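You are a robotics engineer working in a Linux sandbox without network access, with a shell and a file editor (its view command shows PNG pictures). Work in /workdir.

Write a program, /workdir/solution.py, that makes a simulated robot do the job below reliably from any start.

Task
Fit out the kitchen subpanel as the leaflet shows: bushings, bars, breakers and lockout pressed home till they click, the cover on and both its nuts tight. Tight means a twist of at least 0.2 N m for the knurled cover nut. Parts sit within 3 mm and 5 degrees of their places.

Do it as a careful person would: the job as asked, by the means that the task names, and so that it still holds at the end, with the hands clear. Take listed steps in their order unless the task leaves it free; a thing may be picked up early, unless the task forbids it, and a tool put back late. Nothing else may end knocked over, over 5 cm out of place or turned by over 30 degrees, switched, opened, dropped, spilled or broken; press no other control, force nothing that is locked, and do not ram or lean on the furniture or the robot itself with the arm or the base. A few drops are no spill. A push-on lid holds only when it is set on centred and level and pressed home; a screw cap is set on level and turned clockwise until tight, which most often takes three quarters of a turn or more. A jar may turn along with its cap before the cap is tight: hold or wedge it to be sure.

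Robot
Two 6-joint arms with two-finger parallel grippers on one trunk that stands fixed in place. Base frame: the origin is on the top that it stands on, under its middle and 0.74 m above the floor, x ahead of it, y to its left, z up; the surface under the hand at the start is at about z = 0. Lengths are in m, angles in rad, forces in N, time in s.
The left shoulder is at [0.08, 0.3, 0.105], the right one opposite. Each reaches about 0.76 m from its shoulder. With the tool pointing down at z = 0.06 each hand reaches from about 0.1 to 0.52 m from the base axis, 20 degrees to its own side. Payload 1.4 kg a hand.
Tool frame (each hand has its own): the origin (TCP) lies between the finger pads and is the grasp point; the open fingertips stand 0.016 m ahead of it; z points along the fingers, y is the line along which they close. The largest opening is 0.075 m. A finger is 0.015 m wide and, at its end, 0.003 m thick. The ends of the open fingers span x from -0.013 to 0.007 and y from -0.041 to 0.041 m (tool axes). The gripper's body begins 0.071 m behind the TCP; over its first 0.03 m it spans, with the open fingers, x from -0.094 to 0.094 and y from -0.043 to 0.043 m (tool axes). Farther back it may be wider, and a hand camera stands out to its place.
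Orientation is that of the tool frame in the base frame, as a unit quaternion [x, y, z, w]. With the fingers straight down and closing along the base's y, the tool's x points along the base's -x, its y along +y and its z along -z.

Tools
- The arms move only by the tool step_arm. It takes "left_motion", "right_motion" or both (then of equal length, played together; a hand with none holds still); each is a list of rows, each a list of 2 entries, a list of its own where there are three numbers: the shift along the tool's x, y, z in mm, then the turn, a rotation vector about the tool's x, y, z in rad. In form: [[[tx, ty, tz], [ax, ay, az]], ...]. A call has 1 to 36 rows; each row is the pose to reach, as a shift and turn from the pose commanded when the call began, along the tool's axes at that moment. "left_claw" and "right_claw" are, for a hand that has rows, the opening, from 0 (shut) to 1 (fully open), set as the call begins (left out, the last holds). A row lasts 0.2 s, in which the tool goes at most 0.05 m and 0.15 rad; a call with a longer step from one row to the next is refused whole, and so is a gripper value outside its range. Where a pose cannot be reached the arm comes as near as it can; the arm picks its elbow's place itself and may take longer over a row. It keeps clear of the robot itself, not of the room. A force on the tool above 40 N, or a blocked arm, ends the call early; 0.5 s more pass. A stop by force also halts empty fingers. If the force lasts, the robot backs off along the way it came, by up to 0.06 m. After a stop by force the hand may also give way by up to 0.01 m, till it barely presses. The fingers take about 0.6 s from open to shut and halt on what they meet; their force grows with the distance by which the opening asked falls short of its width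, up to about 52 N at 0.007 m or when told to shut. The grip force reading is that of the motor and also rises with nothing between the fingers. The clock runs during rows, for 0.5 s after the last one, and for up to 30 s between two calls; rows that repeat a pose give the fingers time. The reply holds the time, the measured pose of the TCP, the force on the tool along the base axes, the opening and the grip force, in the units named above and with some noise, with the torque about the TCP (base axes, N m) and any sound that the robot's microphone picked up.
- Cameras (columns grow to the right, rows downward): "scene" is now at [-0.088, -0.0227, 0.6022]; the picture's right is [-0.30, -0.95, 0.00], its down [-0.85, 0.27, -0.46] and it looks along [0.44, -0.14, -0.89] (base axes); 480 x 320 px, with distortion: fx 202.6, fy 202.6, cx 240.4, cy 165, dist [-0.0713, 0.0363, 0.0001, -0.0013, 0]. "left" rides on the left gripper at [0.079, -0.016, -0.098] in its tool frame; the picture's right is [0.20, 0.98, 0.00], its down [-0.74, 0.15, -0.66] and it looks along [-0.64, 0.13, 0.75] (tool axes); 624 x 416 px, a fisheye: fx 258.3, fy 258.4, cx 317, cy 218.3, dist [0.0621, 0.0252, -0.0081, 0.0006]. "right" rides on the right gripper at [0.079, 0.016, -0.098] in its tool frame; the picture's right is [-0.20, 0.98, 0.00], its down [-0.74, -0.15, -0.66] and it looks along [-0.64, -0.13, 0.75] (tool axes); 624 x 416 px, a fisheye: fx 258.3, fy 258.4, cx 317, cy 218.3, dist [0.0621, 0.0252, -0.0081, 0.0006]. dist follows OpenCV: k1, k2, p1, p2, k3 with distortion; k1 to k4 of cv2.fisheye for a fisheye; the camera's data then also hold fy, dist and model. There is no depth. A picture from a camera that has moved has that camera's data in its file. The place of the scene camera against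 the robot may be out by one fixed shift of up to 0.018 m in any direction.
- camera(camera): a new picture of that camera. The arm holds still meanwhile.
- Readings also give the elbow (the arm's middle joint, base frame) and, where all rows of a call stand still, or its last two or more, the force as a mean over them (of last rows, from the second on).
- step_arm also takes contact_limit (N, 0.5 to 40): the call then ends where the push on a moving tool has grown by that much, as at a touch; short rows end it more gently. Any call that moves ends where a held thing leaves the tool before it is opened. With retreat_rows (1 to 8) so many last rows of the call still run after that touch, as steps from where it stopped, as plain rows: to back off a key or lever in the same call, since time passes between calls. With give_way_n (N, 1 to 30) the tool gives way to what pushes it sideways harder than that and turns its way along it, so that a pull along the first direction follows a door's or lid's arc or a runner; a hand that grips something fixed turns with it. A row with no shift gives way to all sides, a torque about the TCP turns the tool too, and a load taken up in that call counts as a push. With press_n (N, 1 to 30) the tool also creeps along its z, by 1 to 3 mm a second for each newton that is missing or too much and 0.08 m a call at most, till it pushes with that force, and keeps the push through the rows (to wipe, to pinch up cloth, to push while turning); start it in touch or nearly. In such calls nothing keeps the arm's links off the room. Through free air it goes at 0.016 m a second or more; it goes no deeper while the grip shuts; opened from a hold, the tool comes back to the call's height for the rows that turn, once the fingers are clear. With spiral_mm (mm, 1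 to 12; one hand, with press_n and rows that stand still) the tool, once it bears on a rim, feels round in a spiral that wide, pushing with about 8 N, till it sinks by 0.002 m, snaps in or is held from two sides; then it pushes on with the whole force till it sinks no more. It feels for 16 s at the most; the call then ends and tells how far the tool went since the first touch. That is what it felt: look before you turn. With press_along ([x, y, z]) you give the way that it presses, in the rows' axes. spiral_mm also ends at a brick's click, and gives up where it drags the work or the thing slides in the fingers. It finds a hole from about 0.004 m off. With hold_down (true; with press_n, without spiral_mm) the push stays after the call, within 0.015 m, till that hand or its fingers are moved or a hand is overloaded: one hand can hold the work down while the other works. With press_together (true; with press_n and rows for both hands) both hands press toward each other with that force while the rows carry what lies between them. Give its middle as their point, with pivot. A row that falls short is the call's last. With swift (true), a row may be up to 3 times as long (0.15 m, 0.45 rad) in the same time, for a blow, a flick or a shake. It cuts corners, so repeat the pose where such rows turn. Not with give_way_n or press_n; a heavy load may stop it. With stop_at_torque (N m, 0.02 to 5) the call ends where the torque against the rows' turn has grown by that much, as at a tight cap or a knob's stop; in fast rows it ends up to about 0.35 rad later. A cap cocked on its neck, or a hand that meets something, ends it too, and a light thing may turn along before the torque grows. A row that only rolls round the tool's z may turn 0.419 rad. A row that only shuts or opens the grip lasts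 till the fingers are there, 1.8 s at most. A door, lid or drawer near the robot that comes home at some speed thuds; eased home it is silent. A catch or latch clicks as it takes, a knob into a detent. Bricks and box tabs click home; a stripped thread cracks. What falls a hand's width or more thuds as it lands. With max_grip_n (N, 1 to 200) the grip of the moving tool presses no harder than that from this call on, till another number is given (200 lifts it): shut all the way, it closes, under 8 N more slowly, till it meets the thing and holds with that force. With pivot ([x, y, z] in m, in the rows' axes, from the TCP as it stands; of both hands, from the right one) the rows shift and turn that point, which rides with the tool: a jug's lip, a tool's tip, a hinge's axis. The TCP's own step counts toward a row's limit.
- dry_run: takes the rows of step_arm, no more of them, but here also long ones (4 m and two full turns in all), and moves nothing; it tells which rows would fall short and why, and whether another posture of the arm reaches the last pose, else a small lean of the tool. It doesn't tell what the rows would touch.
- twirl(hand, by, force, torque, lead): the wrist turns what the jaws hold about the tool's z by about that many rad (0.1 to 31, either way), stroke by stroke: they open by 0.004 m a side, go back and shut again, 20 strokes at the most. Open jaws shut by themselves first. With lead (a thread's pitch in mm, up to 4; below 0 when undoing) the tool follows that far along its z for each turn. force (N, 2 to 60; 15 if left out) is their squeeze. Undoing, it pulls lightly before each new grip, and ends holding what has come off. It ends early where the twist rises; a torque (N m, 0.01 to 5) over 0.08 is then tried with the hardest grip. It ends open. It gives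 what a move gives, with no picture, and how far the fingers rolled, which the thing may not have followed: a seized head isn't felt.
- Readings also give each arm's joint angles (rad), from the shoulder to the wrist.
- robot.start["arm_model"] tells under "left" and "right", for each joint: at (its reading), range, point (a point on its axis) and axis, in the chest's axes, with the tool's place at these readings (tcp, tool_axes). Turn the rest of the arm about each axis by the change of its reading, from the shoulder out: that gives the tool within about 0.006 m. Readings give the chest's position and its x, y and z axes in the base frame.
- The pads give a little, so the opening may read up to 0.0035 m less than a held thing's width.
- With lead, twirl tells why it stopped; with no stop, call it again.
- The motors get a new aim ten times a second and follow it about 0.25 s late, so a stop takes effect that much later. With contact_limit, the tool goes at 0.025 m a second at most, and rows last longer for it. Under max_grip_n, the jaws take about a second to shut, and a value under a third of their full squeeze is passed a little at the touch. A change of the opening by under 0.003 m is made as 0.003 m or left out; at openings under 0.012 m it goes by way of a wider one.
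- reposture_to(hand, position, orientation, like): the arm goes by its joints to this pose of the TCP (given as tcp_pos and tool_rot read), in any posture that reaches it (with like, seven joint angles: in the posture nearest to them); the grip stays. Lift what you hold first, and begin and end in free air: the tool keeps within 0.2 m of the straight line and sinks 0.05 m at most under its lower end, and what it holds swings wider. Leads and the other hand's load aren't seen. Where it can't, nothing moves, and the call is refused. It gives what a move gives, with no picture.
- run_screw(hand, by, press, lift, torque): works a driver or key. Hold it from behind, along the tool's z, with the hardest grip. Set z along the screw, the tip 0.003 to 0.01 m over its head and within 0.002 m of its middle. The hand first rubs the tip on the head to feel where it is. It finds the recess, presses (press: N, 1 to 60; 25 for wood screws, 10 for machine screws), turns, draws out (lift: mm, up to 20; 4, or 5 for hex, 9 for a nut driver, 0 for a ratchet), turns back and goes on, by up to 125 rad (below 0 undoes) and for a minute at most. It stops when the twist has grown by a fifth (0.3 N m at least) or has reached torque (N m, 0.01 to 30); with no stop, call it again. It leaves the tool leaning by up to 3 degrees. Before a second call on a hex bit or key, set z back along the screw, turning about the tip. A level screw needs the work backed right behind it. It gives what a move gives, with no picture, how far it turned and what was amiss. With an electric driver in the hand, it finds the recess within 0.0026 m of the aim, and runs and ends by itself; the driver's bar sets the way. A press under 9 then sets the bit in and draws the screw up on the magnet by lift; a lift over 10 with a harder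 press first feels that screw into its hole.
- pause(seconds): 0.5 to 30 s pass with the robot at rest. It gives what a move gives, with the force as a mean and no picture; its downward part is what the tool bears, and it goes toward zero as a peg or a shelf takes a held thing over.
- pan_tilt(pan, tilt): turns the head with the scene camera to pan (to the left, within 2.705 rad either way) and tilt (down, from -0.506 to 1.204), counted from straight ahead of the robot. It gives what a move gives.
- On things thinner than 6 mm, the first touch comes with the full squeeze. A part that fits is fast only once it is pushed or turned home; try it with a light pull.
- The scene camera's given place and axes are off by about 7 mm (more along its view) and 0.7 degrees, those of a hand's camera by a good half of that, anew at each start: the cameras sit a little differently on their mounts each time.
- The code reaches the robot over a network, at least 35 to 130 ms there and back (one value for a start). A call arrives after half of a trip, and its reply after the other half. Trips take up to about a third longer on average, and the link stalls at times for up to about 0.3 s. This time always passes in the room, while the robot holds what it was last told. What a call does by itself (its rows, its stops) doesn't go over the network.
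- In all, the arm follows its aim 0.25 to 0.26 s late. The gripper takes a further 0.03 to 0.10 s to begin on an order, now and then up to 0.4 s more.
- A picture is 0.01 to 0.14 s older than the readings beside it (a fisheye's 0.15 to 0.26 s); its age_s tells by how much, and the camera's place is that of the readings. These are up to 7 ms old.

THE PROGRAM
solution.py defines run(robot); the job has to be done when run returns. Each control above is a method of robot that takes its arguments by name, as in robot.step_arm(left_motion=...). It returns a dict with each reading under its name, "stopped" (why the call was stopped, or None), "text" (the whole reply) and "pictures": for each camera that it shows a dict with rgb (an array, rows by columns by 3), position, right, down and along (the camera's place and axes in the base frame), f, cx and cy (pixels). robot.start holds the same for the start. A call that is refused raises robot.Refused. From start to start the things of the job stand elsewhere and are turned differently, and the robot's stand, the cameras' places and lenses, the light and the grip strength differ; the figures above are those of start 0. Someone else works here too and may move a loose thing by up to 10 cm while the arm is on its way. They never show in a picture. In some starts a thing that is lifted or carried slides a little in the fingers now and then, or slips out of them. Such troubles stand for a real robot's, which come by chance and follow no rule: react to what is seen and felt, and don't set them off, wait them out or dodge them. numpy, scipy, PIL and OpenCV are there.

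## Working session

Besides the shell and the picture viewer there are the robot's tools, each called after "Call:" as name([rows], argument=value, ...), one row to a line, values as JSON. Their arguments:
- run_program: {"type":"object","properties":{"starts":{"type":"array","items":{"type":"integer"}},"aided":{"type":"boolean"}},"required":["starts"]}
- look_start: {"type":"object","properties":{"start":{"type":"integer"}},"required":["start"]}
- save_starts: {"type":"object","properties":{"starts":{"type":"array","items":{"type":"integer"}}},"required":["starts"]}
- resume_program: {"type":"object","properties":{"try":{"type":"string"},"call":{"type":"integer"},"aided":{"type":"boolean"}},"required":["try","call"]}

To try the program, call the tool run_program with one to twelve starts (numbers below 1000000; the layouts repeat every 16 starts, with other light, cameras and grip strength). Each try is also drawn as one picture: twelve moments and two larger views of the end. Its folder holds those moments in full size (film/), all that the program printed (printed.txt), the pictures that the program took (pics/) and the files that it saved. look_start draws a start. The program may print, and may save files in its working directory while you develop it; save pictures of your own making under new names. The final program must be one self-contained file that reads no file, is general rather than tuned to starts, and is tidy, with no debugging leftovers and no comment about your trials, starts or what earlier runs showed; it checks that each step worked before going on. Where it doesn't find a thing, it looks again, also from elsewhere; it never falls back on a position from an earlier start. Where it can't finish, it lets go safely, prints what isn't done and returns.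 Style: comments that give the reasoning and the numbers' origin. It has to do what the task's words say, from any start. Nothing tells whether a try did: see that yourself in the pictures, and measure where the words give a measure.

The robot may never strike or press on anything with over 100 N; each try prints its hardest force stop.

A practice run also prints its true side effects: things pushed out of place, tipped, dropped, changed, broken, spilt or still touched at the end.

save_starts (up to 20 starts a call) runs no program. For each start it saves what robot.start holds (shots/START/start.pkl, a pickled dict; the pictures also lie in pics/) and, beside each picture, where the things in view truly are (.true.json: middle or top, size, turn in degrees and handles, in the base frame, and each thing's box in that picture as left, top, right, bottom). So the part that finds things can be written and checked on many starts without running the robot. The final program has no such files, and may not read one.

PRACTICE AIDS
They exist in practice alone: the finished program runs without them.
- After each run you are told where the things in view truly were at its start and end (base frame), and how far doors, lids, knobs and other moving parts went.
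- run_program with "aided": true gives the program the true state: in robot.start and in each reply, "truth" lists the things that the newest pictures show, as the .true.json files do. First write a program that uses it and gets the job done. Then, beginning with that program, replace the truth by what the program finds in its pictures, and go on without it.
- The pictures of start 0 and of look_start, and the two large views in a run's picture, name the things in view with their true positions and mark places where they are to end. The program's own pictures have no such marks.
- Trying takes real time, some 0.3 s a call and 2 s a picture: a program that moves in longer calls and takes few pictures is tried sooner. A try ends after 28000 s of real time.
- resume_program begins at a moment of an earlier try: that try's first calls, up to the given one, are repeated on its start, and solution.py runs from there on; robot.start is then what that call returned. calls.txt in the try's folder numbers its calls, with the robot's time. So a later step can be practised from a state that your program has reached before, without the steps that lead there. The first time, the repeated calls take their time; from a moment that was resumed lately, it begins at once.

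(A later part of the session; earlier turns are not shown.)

```bash
cd /workdir; cat src/i_job.py; sed -n 1,230p src/j_job.py
```

```text
# ----------------------------------------------------------------------------
# Getting to know the place.
# ----------------------------------------------------------------------------

# Views of the box that exercise every joint: the point looked at (mm, box axes), the way the
# camera faces (degrees), its distance (m), and the hand's lean outward and sideways.
CALIBRATION_VIEWS = dict(
    right=[(-10, 0, 0, 0.27, 0, 0), (-10, 0, 85, 0.25, 0, 0), (0, 0, 30, 0.26, 0.5, 0.25), (-30, -30, -45, 0.22, 0, 0)],
    left=[(0, 30, -60, 0.28, 0, 0), (0, 30, -110, 0.26, 0, 0), (0, 40, -10, 0.26, 0, 0), (-20, 20, -55, 0.3, 0.6, 0.2)])
PARKED_SWING = dict(right=-60 * DEG, left=40 * DEG)  # out of the other arm's way and of the scene camera's
CELLS = np.c_[grid(*(np.arange(a + 0.02, b, 0.02) for a, b in BENCH.T))]
CELLS = np.c_[CELLS, np.full(len(CELLS), 0.01)]


class Explorer:
    def __init__(self, robot):
        self.robot = robot
        self.right, self.left = self.arms = Arm(robot, "right"), Arm(robot, "left")
        self.world = World(self.arms)
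        self.out = None  # the arm that is at work; the other one is parked
        self.last_seen = np.zeros(3)  # where the part at work was last known to be

    def obstacles(self, arm, but=None):
        other = self.left if arm is self.right else self.right
        return self.world.things(but) + [Thing("parked arm", flat(*other.chain.base[:2], PARKED_SWING[other.side]))]

    def parked(self, arm):
        return tucked(arm, np.r_[PARKED_SWING[arm.side], np.zeros(5)])

    def go(self, arm, goal, opening=None, but=None):
        """Through the air to the joint angles `goal`."""
        if self.out not in (None, arm):
            self.go(self.out, self.parked(self.out))
        self.out = arm
        hand = arm.hand(max(arm.opening, opening or 0), arm.held)
        way = None if goal is None else route(arm, goal, self.obstacles(arm, but), hand)
        if way is None:
            raise Trouble(f"no clear way for the {arm.side} arm")
        arm.follow(way, opening, 0.6 if arm.held else 1.0)

    def scene_view(self, pan, tilt):
        self.robot.pan_tilt(pan=pan, tilt=tilt)
        pic = self.robot.camera(camera="scene")["pictures"]["scene"]
        return View(pic, camera_place(pic))

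    def find_box(self):
        """The box and the leaflet, roughly, from the head.  Returns the view that showed them."""
        pic = self.robot.start["pictures"]["scene"]
        others = (self.scene_view(pan, tilt) for tilt in (1.1, 0.85) for pan in (-0.5, 0.0, 0.5))
        for view in itertools.chain([View(pic, camera_place(pic))], others):
            fit = self.world.first_sight_of_box(view, np.arange(-42, 43, 6) * DEG)
            if fit:
                self.world.box = Thing("box", flat(*fit.T[:2, 3], yaw_of(fit.T)))
                self.world.leaflet = Thing("leaflet", Finder(view).leaflet(self.world.box)[1])
                return view
        raise Trouble("the box isn't to be seen")

    def calibrate(self, arm):
        world, calibration = self.world, arm.calibration
        view, fit = arm.find_fingers(arm.view_of(self.robot.start["pictures"][arm.side]))
        dev_print(arm.side, "fingers", fit.share)  #DEV
        if fit.share > 0.6:
            calibration.note_fingers(view, fit)
            calibration.refit(world.box.T)
        views = CALIBRATION_VIEWS[arm.side]
        for k, (x, y, yaw, distance, lean, side) in enumerate(views * 2):
            if k >= len(views) and len(calibration.sightings) >= 3:
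                return
            point, distance = apply(world.box.T, (x * MM, y * MM, 0.02)), distance + 0.02 * (k >= len(views))
            goal = vantage(arm, point, yaw_of(world.box.T) + yaw * DEG, distance, self.obstacles(arm), lean, side)
            if goal is None:
                continue
            self.go(arm, goal)
            view = arm.look()
            if not calibration.sightings or world.see_box(arm, view) is None:
                fit = world.first_sight_of_box(view, yaw_of(world.box.T) + np.arange(-12, 13, 3) * DEG)
                dev_print("    first sight", fit and (round(fit.share, 2), twist_to(world.box.T, fit.T) * TW))  #DEV
                if fit:
                    calibration.note_box(arm.q, view, fit)
            calibration.refit(world.box.T)
        if len(calibration.sightings) < 2:
            raise Trouble(f"the {arm.side} hand's camera doesn't find the box")

    def get_ready(self):
        world = self.world
        scene = self.find_box()
        dev_tag("cal")  #DEV
        self.out = self.left
        self.calibrate(self.right)
        # The arm tells better than the head where the box is, so all that the head saw moves along.
        shift = self.right.calibration.values[10:13] * (1, 1, 0)
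        self.right.calibration.values[10:13] -= shift
        world.box.T, world.leaflet.T, scene.place = (shifted(T, -shift) for T in (world.box.T, world.leaflet.T, scene.place))
        self.calibrate(self.left)
        # The hands look first where the head sees something that is neither wood nor known.
        interest, shown = np.full(len(CELLS), 0.3), scene.shows(CELLS)
        uv = scene.pixel(CELLS[shown])
        wood = cv2.erode(Finder(scene).likeness("wood"), np.ones((5, 5)))[tuple(uv.round().astype(int).T[::-1])]
        interest[shown] = np.where(scene.trace(world.fixed(), uv).thing < 0, 1.03 - np.clip(2 * wood, 0, 1), 0.1)
        self.survey(interest, world.missing, 16)

    def stations(self, arm):
        """Places to look at the bench from, each with the cells that it shows well."""
        pic = self.robot.start["pictures"][arm.side]
        for swing, radius, turn in itertools.product(np.arange(-80, 61, 14) * DEG, (0.17, 0.3, 0.43, 0.56), (0, -0.8, 0.8)):
            point = arm.chain.base + (radius * math.cos(swing), radius * math.sin(swing), 0.02)
            q = vantage(arm, point, swing + turn, 0.26, self.obstacles(arm)) if on_bench(point[:2]) else None
            if q is not None:
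                view = arm.view_of(pic, q)
                shown = view.shows(CELLS) & (np.linalg.norm(CELLS - view.place[:3, 3], axis=1) < 0.34)
                shown[shown] = view.trace(self.world.fixed(), view.pixel(CELLS[shown])).thing < 0
                yield arm, q, shown

    def seek(self, kind):
        """Looks for a part that is lost, first round where it last was."""
        near = np.exp(-0.5 * (np.linalg.norm((CELLS - self.last_seen)[:, :2], axis=1) / 0.07) ** 2)
        self.survey(0.02 + near, lambda: not self.world.of_kind(kind), 12)

    def survey(self, interest, wanted, most):
        """Looks from wherever most of the interesting cells show, till nothing is wanted any more."""
        dev_tag("survey")  #DEV
        stations = [station for arm in self.arms if not arm.held for station in self.stations(arm)]
        for _ in range(most):
            if not wanted() or not stations:
                return
            gains = [interest[shown].sum() / (1 + 0.3 * abs(q[0] - arm.q[0]) + 0.3 * abs(q[5]) + 1.5 * (arm is not self.out))
                     for arm, q, shown in stations]
            arm, q, shown = stations.pop(int(np.argmax(gains)))
            try:
                self.go(arm, q, FULL_OPENING)
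            except Trouble:
                continue
            self.world.update(arm.look())
            interest[shown] *= 0.2
            dev_print("survey", arm.side, q.round(2), "missing", self.world.missing())  #DEV


# ----------------------------------------------------------------------------
# Taking and setting down.
# ----------------------------------------------------------------------------

PADS = pose(UP * 12 * MM)  # where the pads bear on a part, in tool axes
SLIP = np.r_[np.array([0.9, 0.4, 3.5]) * MM, np.array([0.7, 3.5, 0.7]) * DEG]  # sigmas of a slide, about PADS
CARRY = CRUISE - 15 * MM   # a part's foot at this height is above the breakers that stand about
# To rake a part in, the hand lies on its side, which keeps the camera off the bench: the lean (rad),
# and the opening that lifts the hand's body clear while the lower finger does the work.
RAKES = [(0.6, 0.0), (0.7, 0.0), (0.8, 0.0), (0.9, 0.025), (1.0, 0.05), (1.1, FULL_OPENING)]


def holds(arm, grip):
    return -4.5 < arm.opening / MM - grip.width < 4.0  # the pads give by up to 3.5 mm


def tips_height(T, opening):
    return apply(T, np.vstack(finger_points(opening)))[:, 2].min() - (TIP - FINGER[0, 0])


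class Handler(Explorer):
    def hover(self, arm, part, then):
        """Chooses a grasp and looks from high above it and again from close by, since the part may
        have been moved.  Returns the grasp, and how far above it the hand is."""
        grasp = height = None
        for _ in range(7):
            before = part.T
            if grasp is None:
                grasp, height = best_grasp(arm, part, self.obstacles(arm, part), then), None
                if grasp is None:
                    raise Trouble(f"the {part.kind} can't be gripped where it is")
            grip, T = grasp.grip, part.T @ grasp.reach
            opening, high = opening_for(grip, grip.play), CRUISE - grip.low * MM
            low = high if high < 55 * MM else (grip.top - grip.low + 14) * MM
            if height is None:
                self.go(arm, above(arm, T, high), max(opening, 45 * MM))  # wide enough to see between the fingers
                height = high
            else:
                arm.free_move(climb(arm, T, height, low))
                height = low
            view = arm.look()
            self.world.update(view)
            if part not in self.world.loose:
                raise Trouble(f"the {part.kind} isn't where it was")
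            if part.seen_in is not view:
                part.shunned.append(facing(T))
                dev_print("  UNSEEN", part.kind)  #DEV
                grasp = None
                continue
            if not MARKS[part.kind].period:
                part.T = flat(*part.T[:2, 3], yaw_of(before), part.T[2, 3])
            shift = twist_to(before, part.T)
            dev_print("  pick", arm.side, part.kind, round(height / MM), (shift * TW).round(1), "z", round(part.T[2, 3] / MM, 1), "cost", round(grasp.cost, 2), "lean", round(np.arccos(-grasp.hold[2, 2]), 2), round(norm(twist_to(grasp.hold, grasp.reach)[3:]), 2))  #DEV
            if norm(shift[:3]) > 15 * MM or abs(shift[5]) > 10 * DEG \
                    or awkwardness(arm, part.T @ grasp.reach, opening, self.obstacles(arm, part), margin=0.5) == np.inf:
                grasp = None
            elif height == low:
                return grasp, height
        self.world.loose.remove(part)
        raise Trouble(f"the {part.kind} can't be made out")

    def feel_bench(self, arm, part, T, opening):
        """One picture tells a small part's distance only to some mm.  A light touch on the bench
        beside it tells its height, and with that where along the line of sight it is."""
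        drop = tips_height(T, opening) - part.T[2, 3]
        if abs(part.T[2, 3]) > 12 * MM or awkwardness(arm, raised(T, -drop), opening, self.obstacles(arm, part), margin=0.3) == np.inf:
            return
        arm.line(raised(T, 6 * MM - drop), pace=0.3, rest=0)
        arm.press(2, arm.still(1.6))
        rise = tips_height(arm.T, opening) - part.T[2, 3]
        dev_print("  bench", round(rise / MM, 1), arm.force)  #DEV
        if abs(rise) > 8 * MM:
            self.back_off(arm, opening)
            part.shunned.append(facing(T))
            raise Trouble(f"the fingers don't get down beside the {part.kind}")
        sight = part.middle - part.seen_in.place[:3, 3]
        part.T = shifted(part.T, sight * rise / sight[2])

    def pick(self, arm, part, then):
        """Grips a part and lifts it.  `then` tells for each grasp the cost of what is to follow."""
        dev_tag("pick")  #DEV
        self.last_seen = part.middle
        grasp, height = self.hover(arm, part, then)
        grip, T = grasp.grip, part.T @ grasp.reach
        opening, start = opening_for(grip, grip.play), (grip.top - grip.low + 5) * MM
        arm.free_move(climb(arm, T, height, start), opening, rest=0)
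        arm.settle(arm.calibration.tool(above(arm, T, start)), TIPS, 1.0 * MM)
        end = 5 * MM if grip.rests else 0.0
        arm.free_move(climb(arm, T, start, end, pace=0.3), rest=0)
        if part.kind in LOW_PARTS:
            self.feel_bench(arm, part, T, opening)
            T = part.T @ grasp.reach
            arm.line(T, pace=0.3, rest=0)
        arm.settle(raised(T, end), TIPS, 0.8 * MM)
        if grip.rests:
            arm.press(2, arm.still(1.6))
        dev_print("  at grasp", (arm.T[:3, 3] - T[:3, 3]).round(4) * 1000, arm.force)  #DEV
        arm.grip(0.0, max_grip_n=200)
        dev_print("  gripped", round(arm.opening / MM, 1), grip.width, (arm.T[:3, 3] - T[:3, 3]).round(4) * 1000, arm.force)  #DEV
        if not holds(arm, grip):
            self.back_off(arm, opening)
            part.shunned.append(facing(T))
            raise Trouble(f"the fingers missed the {part.kind}")
        self.world.loose.remove(part)
        arm.held, arm.grasp, self.last_seen = Thing(part.kind, inv(grasp.hold)), grasp, part.middle
        self.note_hold(arm)
        arm.free_move(climb(arm, arm.T, 0, max(CARRY - part.T[2, 3], 20 * MM), arm.held.T[:3, 3]), rest=0)

    def note_hold(self, arm):
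        """Keeps how the part looks in the fingers while it still stands where it was seen."""
        view, pads, part = arm.look(), arm.T @ PADS, arm.held.at(arm.T @ arm.held.T)
        spread = np.abs(np.kron(np.eye(2), arm.held.T[:3, :3].T)) @ spread_of(1, 0.6, 0.5, 0.7)
        fit = view.fit(part, self.world.things(), spread, (4, 3, 2, 2))
        dev_print("    hold", round(fit.share, 2), fit.count, (twist_to(pads, fit.T @ inv(part.T) @ pads) * TW).round(1))  #DEV
        if fit.share > 0.6 and fit.count >= 25:
            part.T = fit.T
        P, *looks = view.edges_on(part, self.world.things())
        arm.held.T, arm.as_gripped = inv(arm.T) @ part.T, (inv(pads) @ part.T, [apply(inv(pads) @ part.T, P)] + looks)

    def see_held(self, arm, view):
        """Measures how far the part has slid along the pads or turned between them since it was gripped."""
        if not holds(arm, arm.grasp.grip):
            raise Trouble(f"the {arm.held.kind} has slipped out")
        (first, edges), pads = arm.as_gripped, arm.T @ PADS

        def outline(T):
            shown = view.shows(apply(T, edges[0]))
            return [column[shown] for column in edges]

        fit = view.adjust(arm.T @ arm.held.T @ inv(first), SLIP, outline, (2, 2))
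        wide = max((view.adjust(moved(pads, np.array(guess) * SLIP), SLIP, outline, (10, 6, 4, 2, 2))
                    for guess in ((0, 0, 0, 0, 0, 0), (0, 0, 2, 0, 0, 0), (0, 0, 0, 0, 2, 0), (0, 0, 0, 0, -2, 0))), key=lambda f: f.share)
        dev_print("    held", fit.count, *(f"{f.share:.2f} {(twist_to(pads, f.T) * TW)[[0, 2, 4]].round(1)}" for f in (fit, wide)), round(arm.opening / MM, 1))  #DEV
        fit = wide if wide.share > fit.share + 0.05 else fit
        if fit.share < 0.4:
            raise Trouble(f"the {arm.held.kind} isn't seen in the fingers")
        # Under a pixel is the measure's own scatter.
        motion = np.linalg.norm(view.pixel(apply(fit.T, edges[0])) - view.pixel(apply(pads, edges[0])), axis=1).mean()
        arm.held.T = inv(arm.T) @ (fit.T if motion > 1.0 else pads) @ first
        if motion > 1.0: dev_print("    SLID", round(motion, 1), (twist_to(pads, fit.T) * TW)[[0, 2, 4]].round(1))  #DEV

    def back_off(self, arm, opening):
        """Lets go and rises straight up."""
        arm.held = None
        arm.grip(opening)
        arm.free_move(climb(arm, arm.T, 0, max(25 * MM, CRUISE + 5 * MM - apply(arm.T, TIPS)[2])))

    def free_spots(self, kind, near):
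        """Poses on the bench, nearest to a point first, with a finger's room all round the part."""
        shape, things = SHAPES[kind], self.world.things()
        outline = np.c_[grid(*(np.linspace(-h, h, 2 + int(h / 0.008)) for h in shape.half[:2]))]
        spots = CELLS[on_bench(CELLS[:, :2] + 0.06) & on_bench(CELLS[:, :2] - 0.06)]
        for x, y, _ in sorted(spots, key=lambda spot: norm(spot[:2] - near[:2])):
            for yaw in np.array([0, -30, 30, -60, 60, 90] if MARKS[kind].period else [0]) * DEG:
                T = flat(x, y, yaw)
                skirt = np.c_[outline, np.full((len(outline), 2), 0.012)]
                if clearance(placed(T, skirt), things) > 0.016:
                    yield T

    def set_down(self, arm, then):
        """Sets the held part on the bench where the right hand can take it easily."""
        dev_tag("set down")  #DEV
        kind, grasp, best = arm.held.kind, arm.grasp, (np.inf, None)
        between = (self.world.box.T[:3, 3] + arm.chain.base) / 2
        for T in itertools.islice(self.free_spots(kind, between), 400):
            cost, place = best_place(arm, kind, inv(arm.held.T), grasp.grip, same_places(kind, T), self.obstacles(arm), 15 * MM)
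            if cost < best[0] and (again := best_grasp(self.right, Thing(kind, place), self.obstacles(self.right), then, best[0] - cost)):
                best = (cost + again.cost, place)
            if best[0] < 0.45:
                break
        if best[1] is None:
            raise Trouble(f"there is no room to set the {kind} down")
        place, foot = best[1], arm.held.T[:3, 3]
        T = place @ inv(arm.held.T)
        dev_print("  set down at", place[:3, 3], round(yaw_of(place) / DEG), round(best[0], 2))  #DEV
        self.go(arm, above(arm, T, CARRY, foot))
        view = arm.look()
        try:
            self.see_held(arm, view)
        except Trouble:  # however it hangs in the fingers, it is best off on the bench
            if not holds(arm, grasp.grip):
                raise
        self.world.update(view, [arm.held.at(arm.T @ arm.held.T)])
        T = place @ inv(arm.held.T)
        if clearance(placed(T, arm.hand(held=arm.held)), self.world.loose) < 3 * MM:
            raise Trouble(f"something is in the {kind}'s way")
        arm.free_move(climb(arm, T, CARRY, 12 * MM, foot))
        arm.press(3, arm.still(2.4))
        dev_print("  down", (twist_to(place, arm.T @ arm.held.T) * TW).round(1), arm.force)  #DEV
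        part = Thing(kind, upright(arm.T @ arm.held.T))
        part.facing = 1.0
        self.world.loose.append(part)
        self.back_off(arm, opening_for(grasp.grip, 6))
        return part

    def plan_rake(self, arm, part):
        """The hand's pose with a fingertip just behind the part, that fingertip, the opening and the way to go; or None."""
        others, out = self.obstacles(arm, part), np.r_[outward(arm, part.middle), 0]
        body = np.c_[apply(part.T, part.shape.points), np.zeros(len(part.shape.points))]
        for length, turn in itertools.product((0.06, 0.04), (0, 0.3, -0.3, 0.6, -0.6)):
            back = rot(UP * turn) @ out
            way = -length * back
            if min(clearance(body + np.r_[way * f, 0], others) for f in (0.25, 0.5, 0.75, 1)) < 5 * MM \
                    or not any(best_grasp(hand, part.at(shifted(part.T, way)), self.obstacles(hand, part), lambda _: 0.0) for hand in self.arms):
                continue
            behind = part.middle + back * (((body[:, :3] - part.middle) @ back).max() + 5 * MM)
            behind[2] = body[:, 2].max() - 4 * MM
            for (lean, opening), side in itertools.product(RAKES, (1, -1)):
                R = hand_down(math.atan2(back[1], back[0]) + side * np.pi / 2, lean * back[:2])
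                tip = np.array([0, -np.sign(R[2, 1]) * (opening / 2 + FINGER[0, 4]), TIP])
                T = pose(behind - R @ tip, R)
                if all(awkwardness(arm, shifted(T, way * f), opening, others, 10 * MM) < np.inf for f in (0, 0.5, 1)) \
                        and above(arm, T, CARRY, tip) is not None:
                    return T, tip, opening, way
        return None

    def rake(self, arm, part):
        """Draws a low part that no grip reaches nearer, under a fingertip that bears lightly on its far edge."""
        dev_tag("rake")  #DEV
        self.last_seen = part.middle
        for height in (CARRY, 25 * MM, None):
            plan = self.plan_rake(arm, part)
            if plan is None or part not in self.world.loose:
                raise Trouble(f"the {part.kind} can't be drawn nearer")
            T, tip, opening, way = plan
            dev_print("  rake", arm.side, part.T[:3, 3], arm.solve(T).round(2), opening, way)  #DEV
            if height:
                self.go(arm, above(arm, T, height, tip), opening)
```

```bash
cd /workdir; sed -n 230,480p src/j_job.py; cat dev/e6.py dev/build.sh
```

```text
                self.go(arm, above(arm, T, height, tip), opening)
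                self.world.update(arm.look())
        arm.line(raised(T, 9 * MM), opening)
        arm.settle(raised(T, 9 * MM), tip)
        arm.press(3, arm.still(1.6))
        dev_print("  rake on", ((apply(arm.T, tip) - apply(T, tip)) * 1000).round(1), arm.force)  #DEV
        arm.look()  #DEV
        start = arm.calibration.tool(arm.chain.solve(arm.aim) - arm.bias)
        arm.press(3, arm.rows_to(shifted(start, way), 0.12))
        dev_print("  raked", ((apply(arm.T, tip) - apply(T, tip)) * 1000).round(1), arm.force)  #DEV
        arm.look()  #DEV
        part.T = shifted(part.T, way)
        self.back_off(arm, opening)
        self.world.update(arm.look())


# ----------------------------------------------------------------------------
# Doing the job.
# ----------------------------------------------------------------------------

FERRY_COST = 0.5  # setting a part down and taking it again is as bad as a grasp that leans by this much
STROKE = 225 * DEG  # as far as the wrist rolls, and five of the eight flats as which a nut's knurl grips
THREAD = 6 * MM     # a nut that is set on its stud stands this far above the cover; a turn takes it down 1 mm


class Job(Handler):
    def cost_of_fitting(self, step):
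        """For the right hand: a function from a grasp to the cost of fitting the part with it."""
        known, places = {}, same_places(step.kind, self.world.box.T @ step.seat)

        def cost(grasp):
            hold = grasp.hold if MARKS[step.kind].period else flat(0, 0, -facing(grasp.hold)) @ grasp.hold
            key = (grasp.grip, tuple(hold.round(4).ravel()))
            if key not in known:
                too_slanted = step.kind == "nut" and hold[2, 2] > -0.999  # it is turned about the tool's z
                known[key] = np.inf if too_slanted else best_place(
                    self.right, step.kind, hold, grasp.grip, places, self.obstacles(self.right), step.stops[-1])[0]
            return known[key]
        return cost

    def fetch(self, step):
        """Gets a part for this step into the right hand, by way of a nearer spot if need be."""
        world, then = self.world, self.cost_of_fitting(step)
        ways = [(self.right, then), (self.right, lambda grasp: FERRY_COST + 0.3), (self.left, lambda grasp: FERRY_COST + 0.3)]
        for _ in range(4):
            if not world.of_kind(step.kind):
                self.seek(step.kind)
            plans = [(grasp.cost, part, arm, after) for part in world.of_kind(step.kind) for arm, after in ways
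                     if (grasp := best_grasp(arm, part, self.obstacles(arm, part), after))]
            if plans:
                _, part, arm, after = min(plans, key=lambda plan: plan[0])
                self.pick(arm, part, after)
                if after is not then:
                    self.pick(self.right, self.set_down(arm, then), then)
                return
            rakes = [(norm(part.middle - arm.chain.base), arm, part) for part in world.of_kind(step.kind)
                     for arm in self.arms if part.kind in LOW_PARTS and self.plan_rake(arm, part)]
            if not rakes:
                break
            self.rake(*min(rakes, key=lambda plan: plan[0])[1:])
        world.loose = [part for part in world.loose if part.kind != step.kind]  # they may have been seen wrongly
        raise Trouble(f"no {step.kind} is within reach")

    def align(self, step):
        """Brings the held part to just above its seat.  One picture shows both it and the box, so
        what is left of the calibration's error drops out.  Returns where the seat seems to be."""
        arm, world = self.right, self.world
        dev_tag("align")  #DEV
        places = same_places(step.kind, world.box.T @ step.seat)
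        cost, seat = best_place(arm, step.kind, inv(arm.held.T), arm.grasp.grip, places, self.obstacles(arm), step.stops[-1], 0.3)
        if cost == np.inf:
            raise Trouble(f"the {step.kind} can't be fitted as it is held")
        in_box, height = inv(world.box.T) @ seat, step.stops[0]
        self.go(arm, above(arm, seat @ inv(arm.held.T), height, arm.held.T[:3, 3]))
        for stop in step.stops:
            if stop != height:
                arm.free_move(climb(arm, seat @ inv(arm.held.T), height, stop, arm.held.T[:3, 3], 0.3))
                height = stop
            for _ in range(3):
                view = arm.look()
                self.see_held(arm, view)
                box = world.see_box(arm, view, [arm.held.at(arm.T @ arm.held.T)])
                if box is None:
                    raise Trouble("the box isn't seen")
                seat, foot = box @ in_box, arm.held.T[:3, 3]
                off = twist_to(raised(seat, stop), arm.T @ arm.held.T)
                dev_print("  align", step.kind, round(stop / MM), (off * TW).round(1))  #DEV
                goal = above(arm, seat @ inv(arm.held.T), stop, foot)
                if goal is None:
                    raise Trouble(f"the {step.kind}'s seat is out of reach as it is held")
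                arm.settle(arm.calibration.tool(goal), foot, 0.5 * MM)
                if norm(off[:2]) < (2.5 if stop == step.stops[-1] else 5) * MM:
                    break
        return seat

    def lower_into(self, step, seat):
        """Lowers the part till it bears on something; on a rim, it feels round for the way in.
        Every rim is 7.5 mm or more above the seat, or 5 mm above the start of a nut's thread."""
        arm, down = self.right, -seat[:3, 2]
        dev_tag("press")  #DEV

        def inside():
            off = twist_to(seat, arm.T @ arm.held.T)
            dev_print("  lowered", (off * TW).round(1), arm.force)  #DEV
            return arm.snapped or off[2] < (THREAD + 3 * MM if step.kind == "nut" else 5.5 * MM)

        arm.press(5, arm.still(2.6), down)
        if not inside():
            arm.look()  #DEV
            dev_print("  spiral")  #DEV
            arm.press(10, arm.still(1.0), down, spiral_mm=4.5)
            arm.relax(down)
            if not inside():
                raise Trouble(f"the {step.kind} doesn't go in")

    def press_till_it_snaps(self, seat):
        """Pushes ever harder.  The controller's push ends at 30 N and a catch may need 45 N, so the
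        last of it comes from aiming deeper, which the robot's own force stop bounds."""
        arm, down = self.right, -seat[:3, 2]
        for force in (14, 21, 30):
            if not arm.snapped:
                arm.press(force, arm.still(1.4), down)
                dev_print("  press", force, ((arm.T[:3, 3] - seat[:3, 3]) * 1000).round(1), arm.force, round(arm.opening / MM, 1))  #DEV
        for _ in range(3):
            if arm.snapped or arm.nudge(2 * MM * down):
                break
            dev_print("  nudge", ((arm.T[:3, 3] - seat[:3, 3]) * 1000).round(1), arm.force)  #DEV

    def press_from_above(self, step, seat):
        """With the fingertips on its top the part is free to find its own way down."""
        arm, grip = self.right, PRESSES[step.kind]
        dev_tag("press top")  #DEV
        options = [(lean + awkwardness(arm, T, opening_for(grip, 0), self.obstacles(arm), 12 * MM), T) for yaw in grip.yaws
                   for lean in (0, 0.15, 0.3) for T in [seat @ grasp_of(grip, yaw * DEG, lean, 0).hold]]
        cost, T = min(options, key=lambda option: option[0])
        if cost == np.inf:
            raise Trouble(f"the fingers don't get at the {step.kind}'s top")
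        self.go(arm, above(arm, T, 25 * MM), opening_for(grip, 0))
        arm.free_move(climb(arm, T, 25 * MM, 9 * MM, pace=0.3), rest=0)
        arm.settle(raised(T, 9 * MM), TIPS)
        arm.press(5, arm.still(2.0))
        dev_print("  on top", (arm.T[:3, 3] - T[:3, 3]).round(4) * 1000, arm.force)  #DEV
        self.press_till_it_snaps(seat)
        arm.relax(-UP)
        self.back_off(arm, arm.opening)

    def tighten(self, seat):
        """Turns the nut clockwise, stroke by stroke, till it twice running resists with 0.33 N m: well over
        the 0.2 N m asked.  Under a 40 N grip the fingers would ride over the knurl at 0.7 N m."""
        arm = self.right
        dev_tag("tighten")  #DEV
        foot, opening = arm.held.T[:3, 3], opening_for(arm.grasp.grip, 7)
        first = arm.T
        axis = flat(*apply(first, foot)[:2])
        middle = facing(first) - arm.q[5]  # the way the hand faces in the middle of its roll
        # After the first stroke the fingertips stay 5.5 mm above the cover, and the nut sinks between them.
        later = seat[2, 3] + 5.5 * MM - tips_height(first, opening)

        def at(turn, rise):
            return raised(axis @ flat(0, 0, middle + turn - facing(first)) @ inv(axis) @ first, rise)

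        def rows(a, b, rises, step):
            n = 2 + int(abs(b - a) / step)
            return [arm.solve(at(*pair)) for pair in np.linspace((a, rises[0]), (b, rises[1]), n)[1:]] + [arm.solve(at(b, rises[1]))]

        arm.bias, rises, stops = np.zeros(6), (-1 * MM, -2 * MM), 0
        for _ in range(18):  # the thread's six turns take ten strokes
            began = wrap(facing(arm.T) - middle)
            stopped = arm.play(rows(began, -STROKE / 2, rises, 0.06 if stops else 0.135), stop_at_torque=0.33)
            ended = wrap(facing(arm.T) - middle)
            dev_print("  stroke", round(began, 2), round(ended, 2), (apply(inv(seat) @ arm.T, foot) * 1000).round(1), arm.force, arm.reply["right_torque"], round(arm.opening / MM, 1))  #DEV
            if stopped and "torque" not in stopped:
                break
            stops = stops + 1 if stopped else 0
            if stops > 1 and began - ended < 0.7:
                return True
            if not stopped or ended < 0.8 - STROKE / 2:
                rises = (later + 0.6 * MM, later - 0.6 * MM)
                arm.grip(opening, 0.6)
                arm.play(rows(ended, STROKE / 2, (rises[1], rises[0]), 0.35), swift=True)
                arm.settle(at(STROKE / 2, rises[0]), foot, 1.5 * MM)
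                arm.grip(0.0, 1.0, max_grip_n=40)
                if not holds(arm, arm.grasp.grip):
                    break
        return False

    def see_seated(self, step):
        """The part as it is seen at its seat, or None; and where the seat seems to be."""
        dev_tag("check")  #DEV
        arm, world = self.right, self.world
        seat = world.box.T @ step.seat
        for turn in (None, 0, 60, -60):
            if turn is not None:
                goal = vantage(arm, seat[:3, 3], yaw_of(seat) + turn * DEG, 0.2, self.obstacles(arm) + [Thing(step.kind, seat)])
                if goal is None:
                    continue
                self.go(arm, goal)
            view = arm.look()
            box = world.see_box(arm, view, [Thing(step.kind, world.box.T @ step.seat)])
            if box is not None:
                seat = box @ step.seat
                fit = view.fit(Thing(step.kind, seat), [world.box.at(box)], spread_of(3, 4, 2, 3), (8, 5, 3, 2))
                dev_print("  check", round(fit.share, 2), fit.count, (twist_to(seat, fit.T) * TW).round(1))  #DEV
                if fit.share > 0.5 and fit.count >= FEW:
                    return Thing(step.kind, fit.T), seat
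        return None, seat

    def fit_part(self, step):
        arm, world = self.right, self.world
        if not arm.held:
            self.fetch(step)
        arm.snapped, seat = False, self.align(step)
        dev_checkpoint("aligned")  #DEV
        self.lower_into(step, seat)
        if step.kind == "nut":
            fast = self.tighten(seat)
        else:
            if step.kind in PRESSES:
                self.press_till_it_snaps(seat)
            arm.relax(-seat[:3, 2])
        self.back_off(arm, opening_for(arm.grasp.grip, RELEASE))
        part, seat = self.see_seated(step)
        if step.kind in PRESSES and part and not arm.snapped:
            self.press_from_above(step, seat)
            part, seat = self.see_seated(step)
        off = twist_to(seat, part.T) if part else np.full(6, np.inf)
        in_place = norm(off[:2]) < 3.5 * MM and off[2] < 6 * MM and norm(off[3:5]) < 5 * DEG
        if not (arm.snapped if step.kind in PRESSES else in_place and (step.kind != "nut" or fast)):
            if part:
                world.loose.append(part)
            self.last_seen = seat[:3, 3]
            raise Trouble(f"the {step.kind} isn't home")
        dev_print("  DONE", step.kind, "in place", int(in_place))  #DEV
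        world.add_to_box(step)
        arm.calibration.refit(world.box.T)

    def recover(self, step, keep):
        """After a trouble: gets the hand up, and empty unless it may keep the part for another try."""
        arm = self.out
        dev_tag("recover")  #DEV
        arm.look()  #DEV
        if arm.held and not holds(arm, arm.grasp.grip):
            self.last_seen, arm.held = arm.T[:3, 3], None
        if not arm.held:
            self.back_off(arm, max(arm.opening, 20 * MM) + 4 * MM)
            self.world.update(arm.look())
            return
        foot = arm.held.T[:3, 3]
        arm.free_move(climb(arm, arm.T, 0, max(10 * MM, CARRY - apply(arm.T, foot)[2]), foot))
        if not keep or arm is not self.right:
            self.set_down(arm, self.cost_of_fitting(step))
import traceback
RESUME=None
def run(robot):
    if RESUME: job=dev_restore(robot,*RESUME)
    else: job=Job(Counting(robot)); _JOB[0]=job; job.dev_things=lambda: job.world.things()
    try:
        if not RESUME: job.get_ready()
        for k,stp in enumerate(STEPS):
            if any(stp is d for d in job.world.fitted): continue
            dev_print('=====',k,stp.kind,'cpu',round(_time.process_time())); dev_checkpoint()
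            for attempt in range(5):
                try: job.fit_part(stp); break
                except Trouble as t:
                    dev_print('TROUBLE',t)
                    try: job.recover(stp,attempt%2==0 and attempt<4)
                    except Trouble as t:
                        dev_print('TROUBLE IN RECOVERY',t)
            else:
                dev_print('GAVE UP',stp.kind)
                if job.out.held: return
        job.go(job.out,job.parked(job.out))
        dev_print('FINISHED',len(job.world.fitted))
    except Exception: dev_print(traceback.format_exc())
    finally: dev_save(job.robot.start)
#!/bin/bash
# build.sh [extra files...] : development build
cd /workdir; cat src/*.py dev/devlog.py "$@" > solution.py; python -m py_compile solution.py
```

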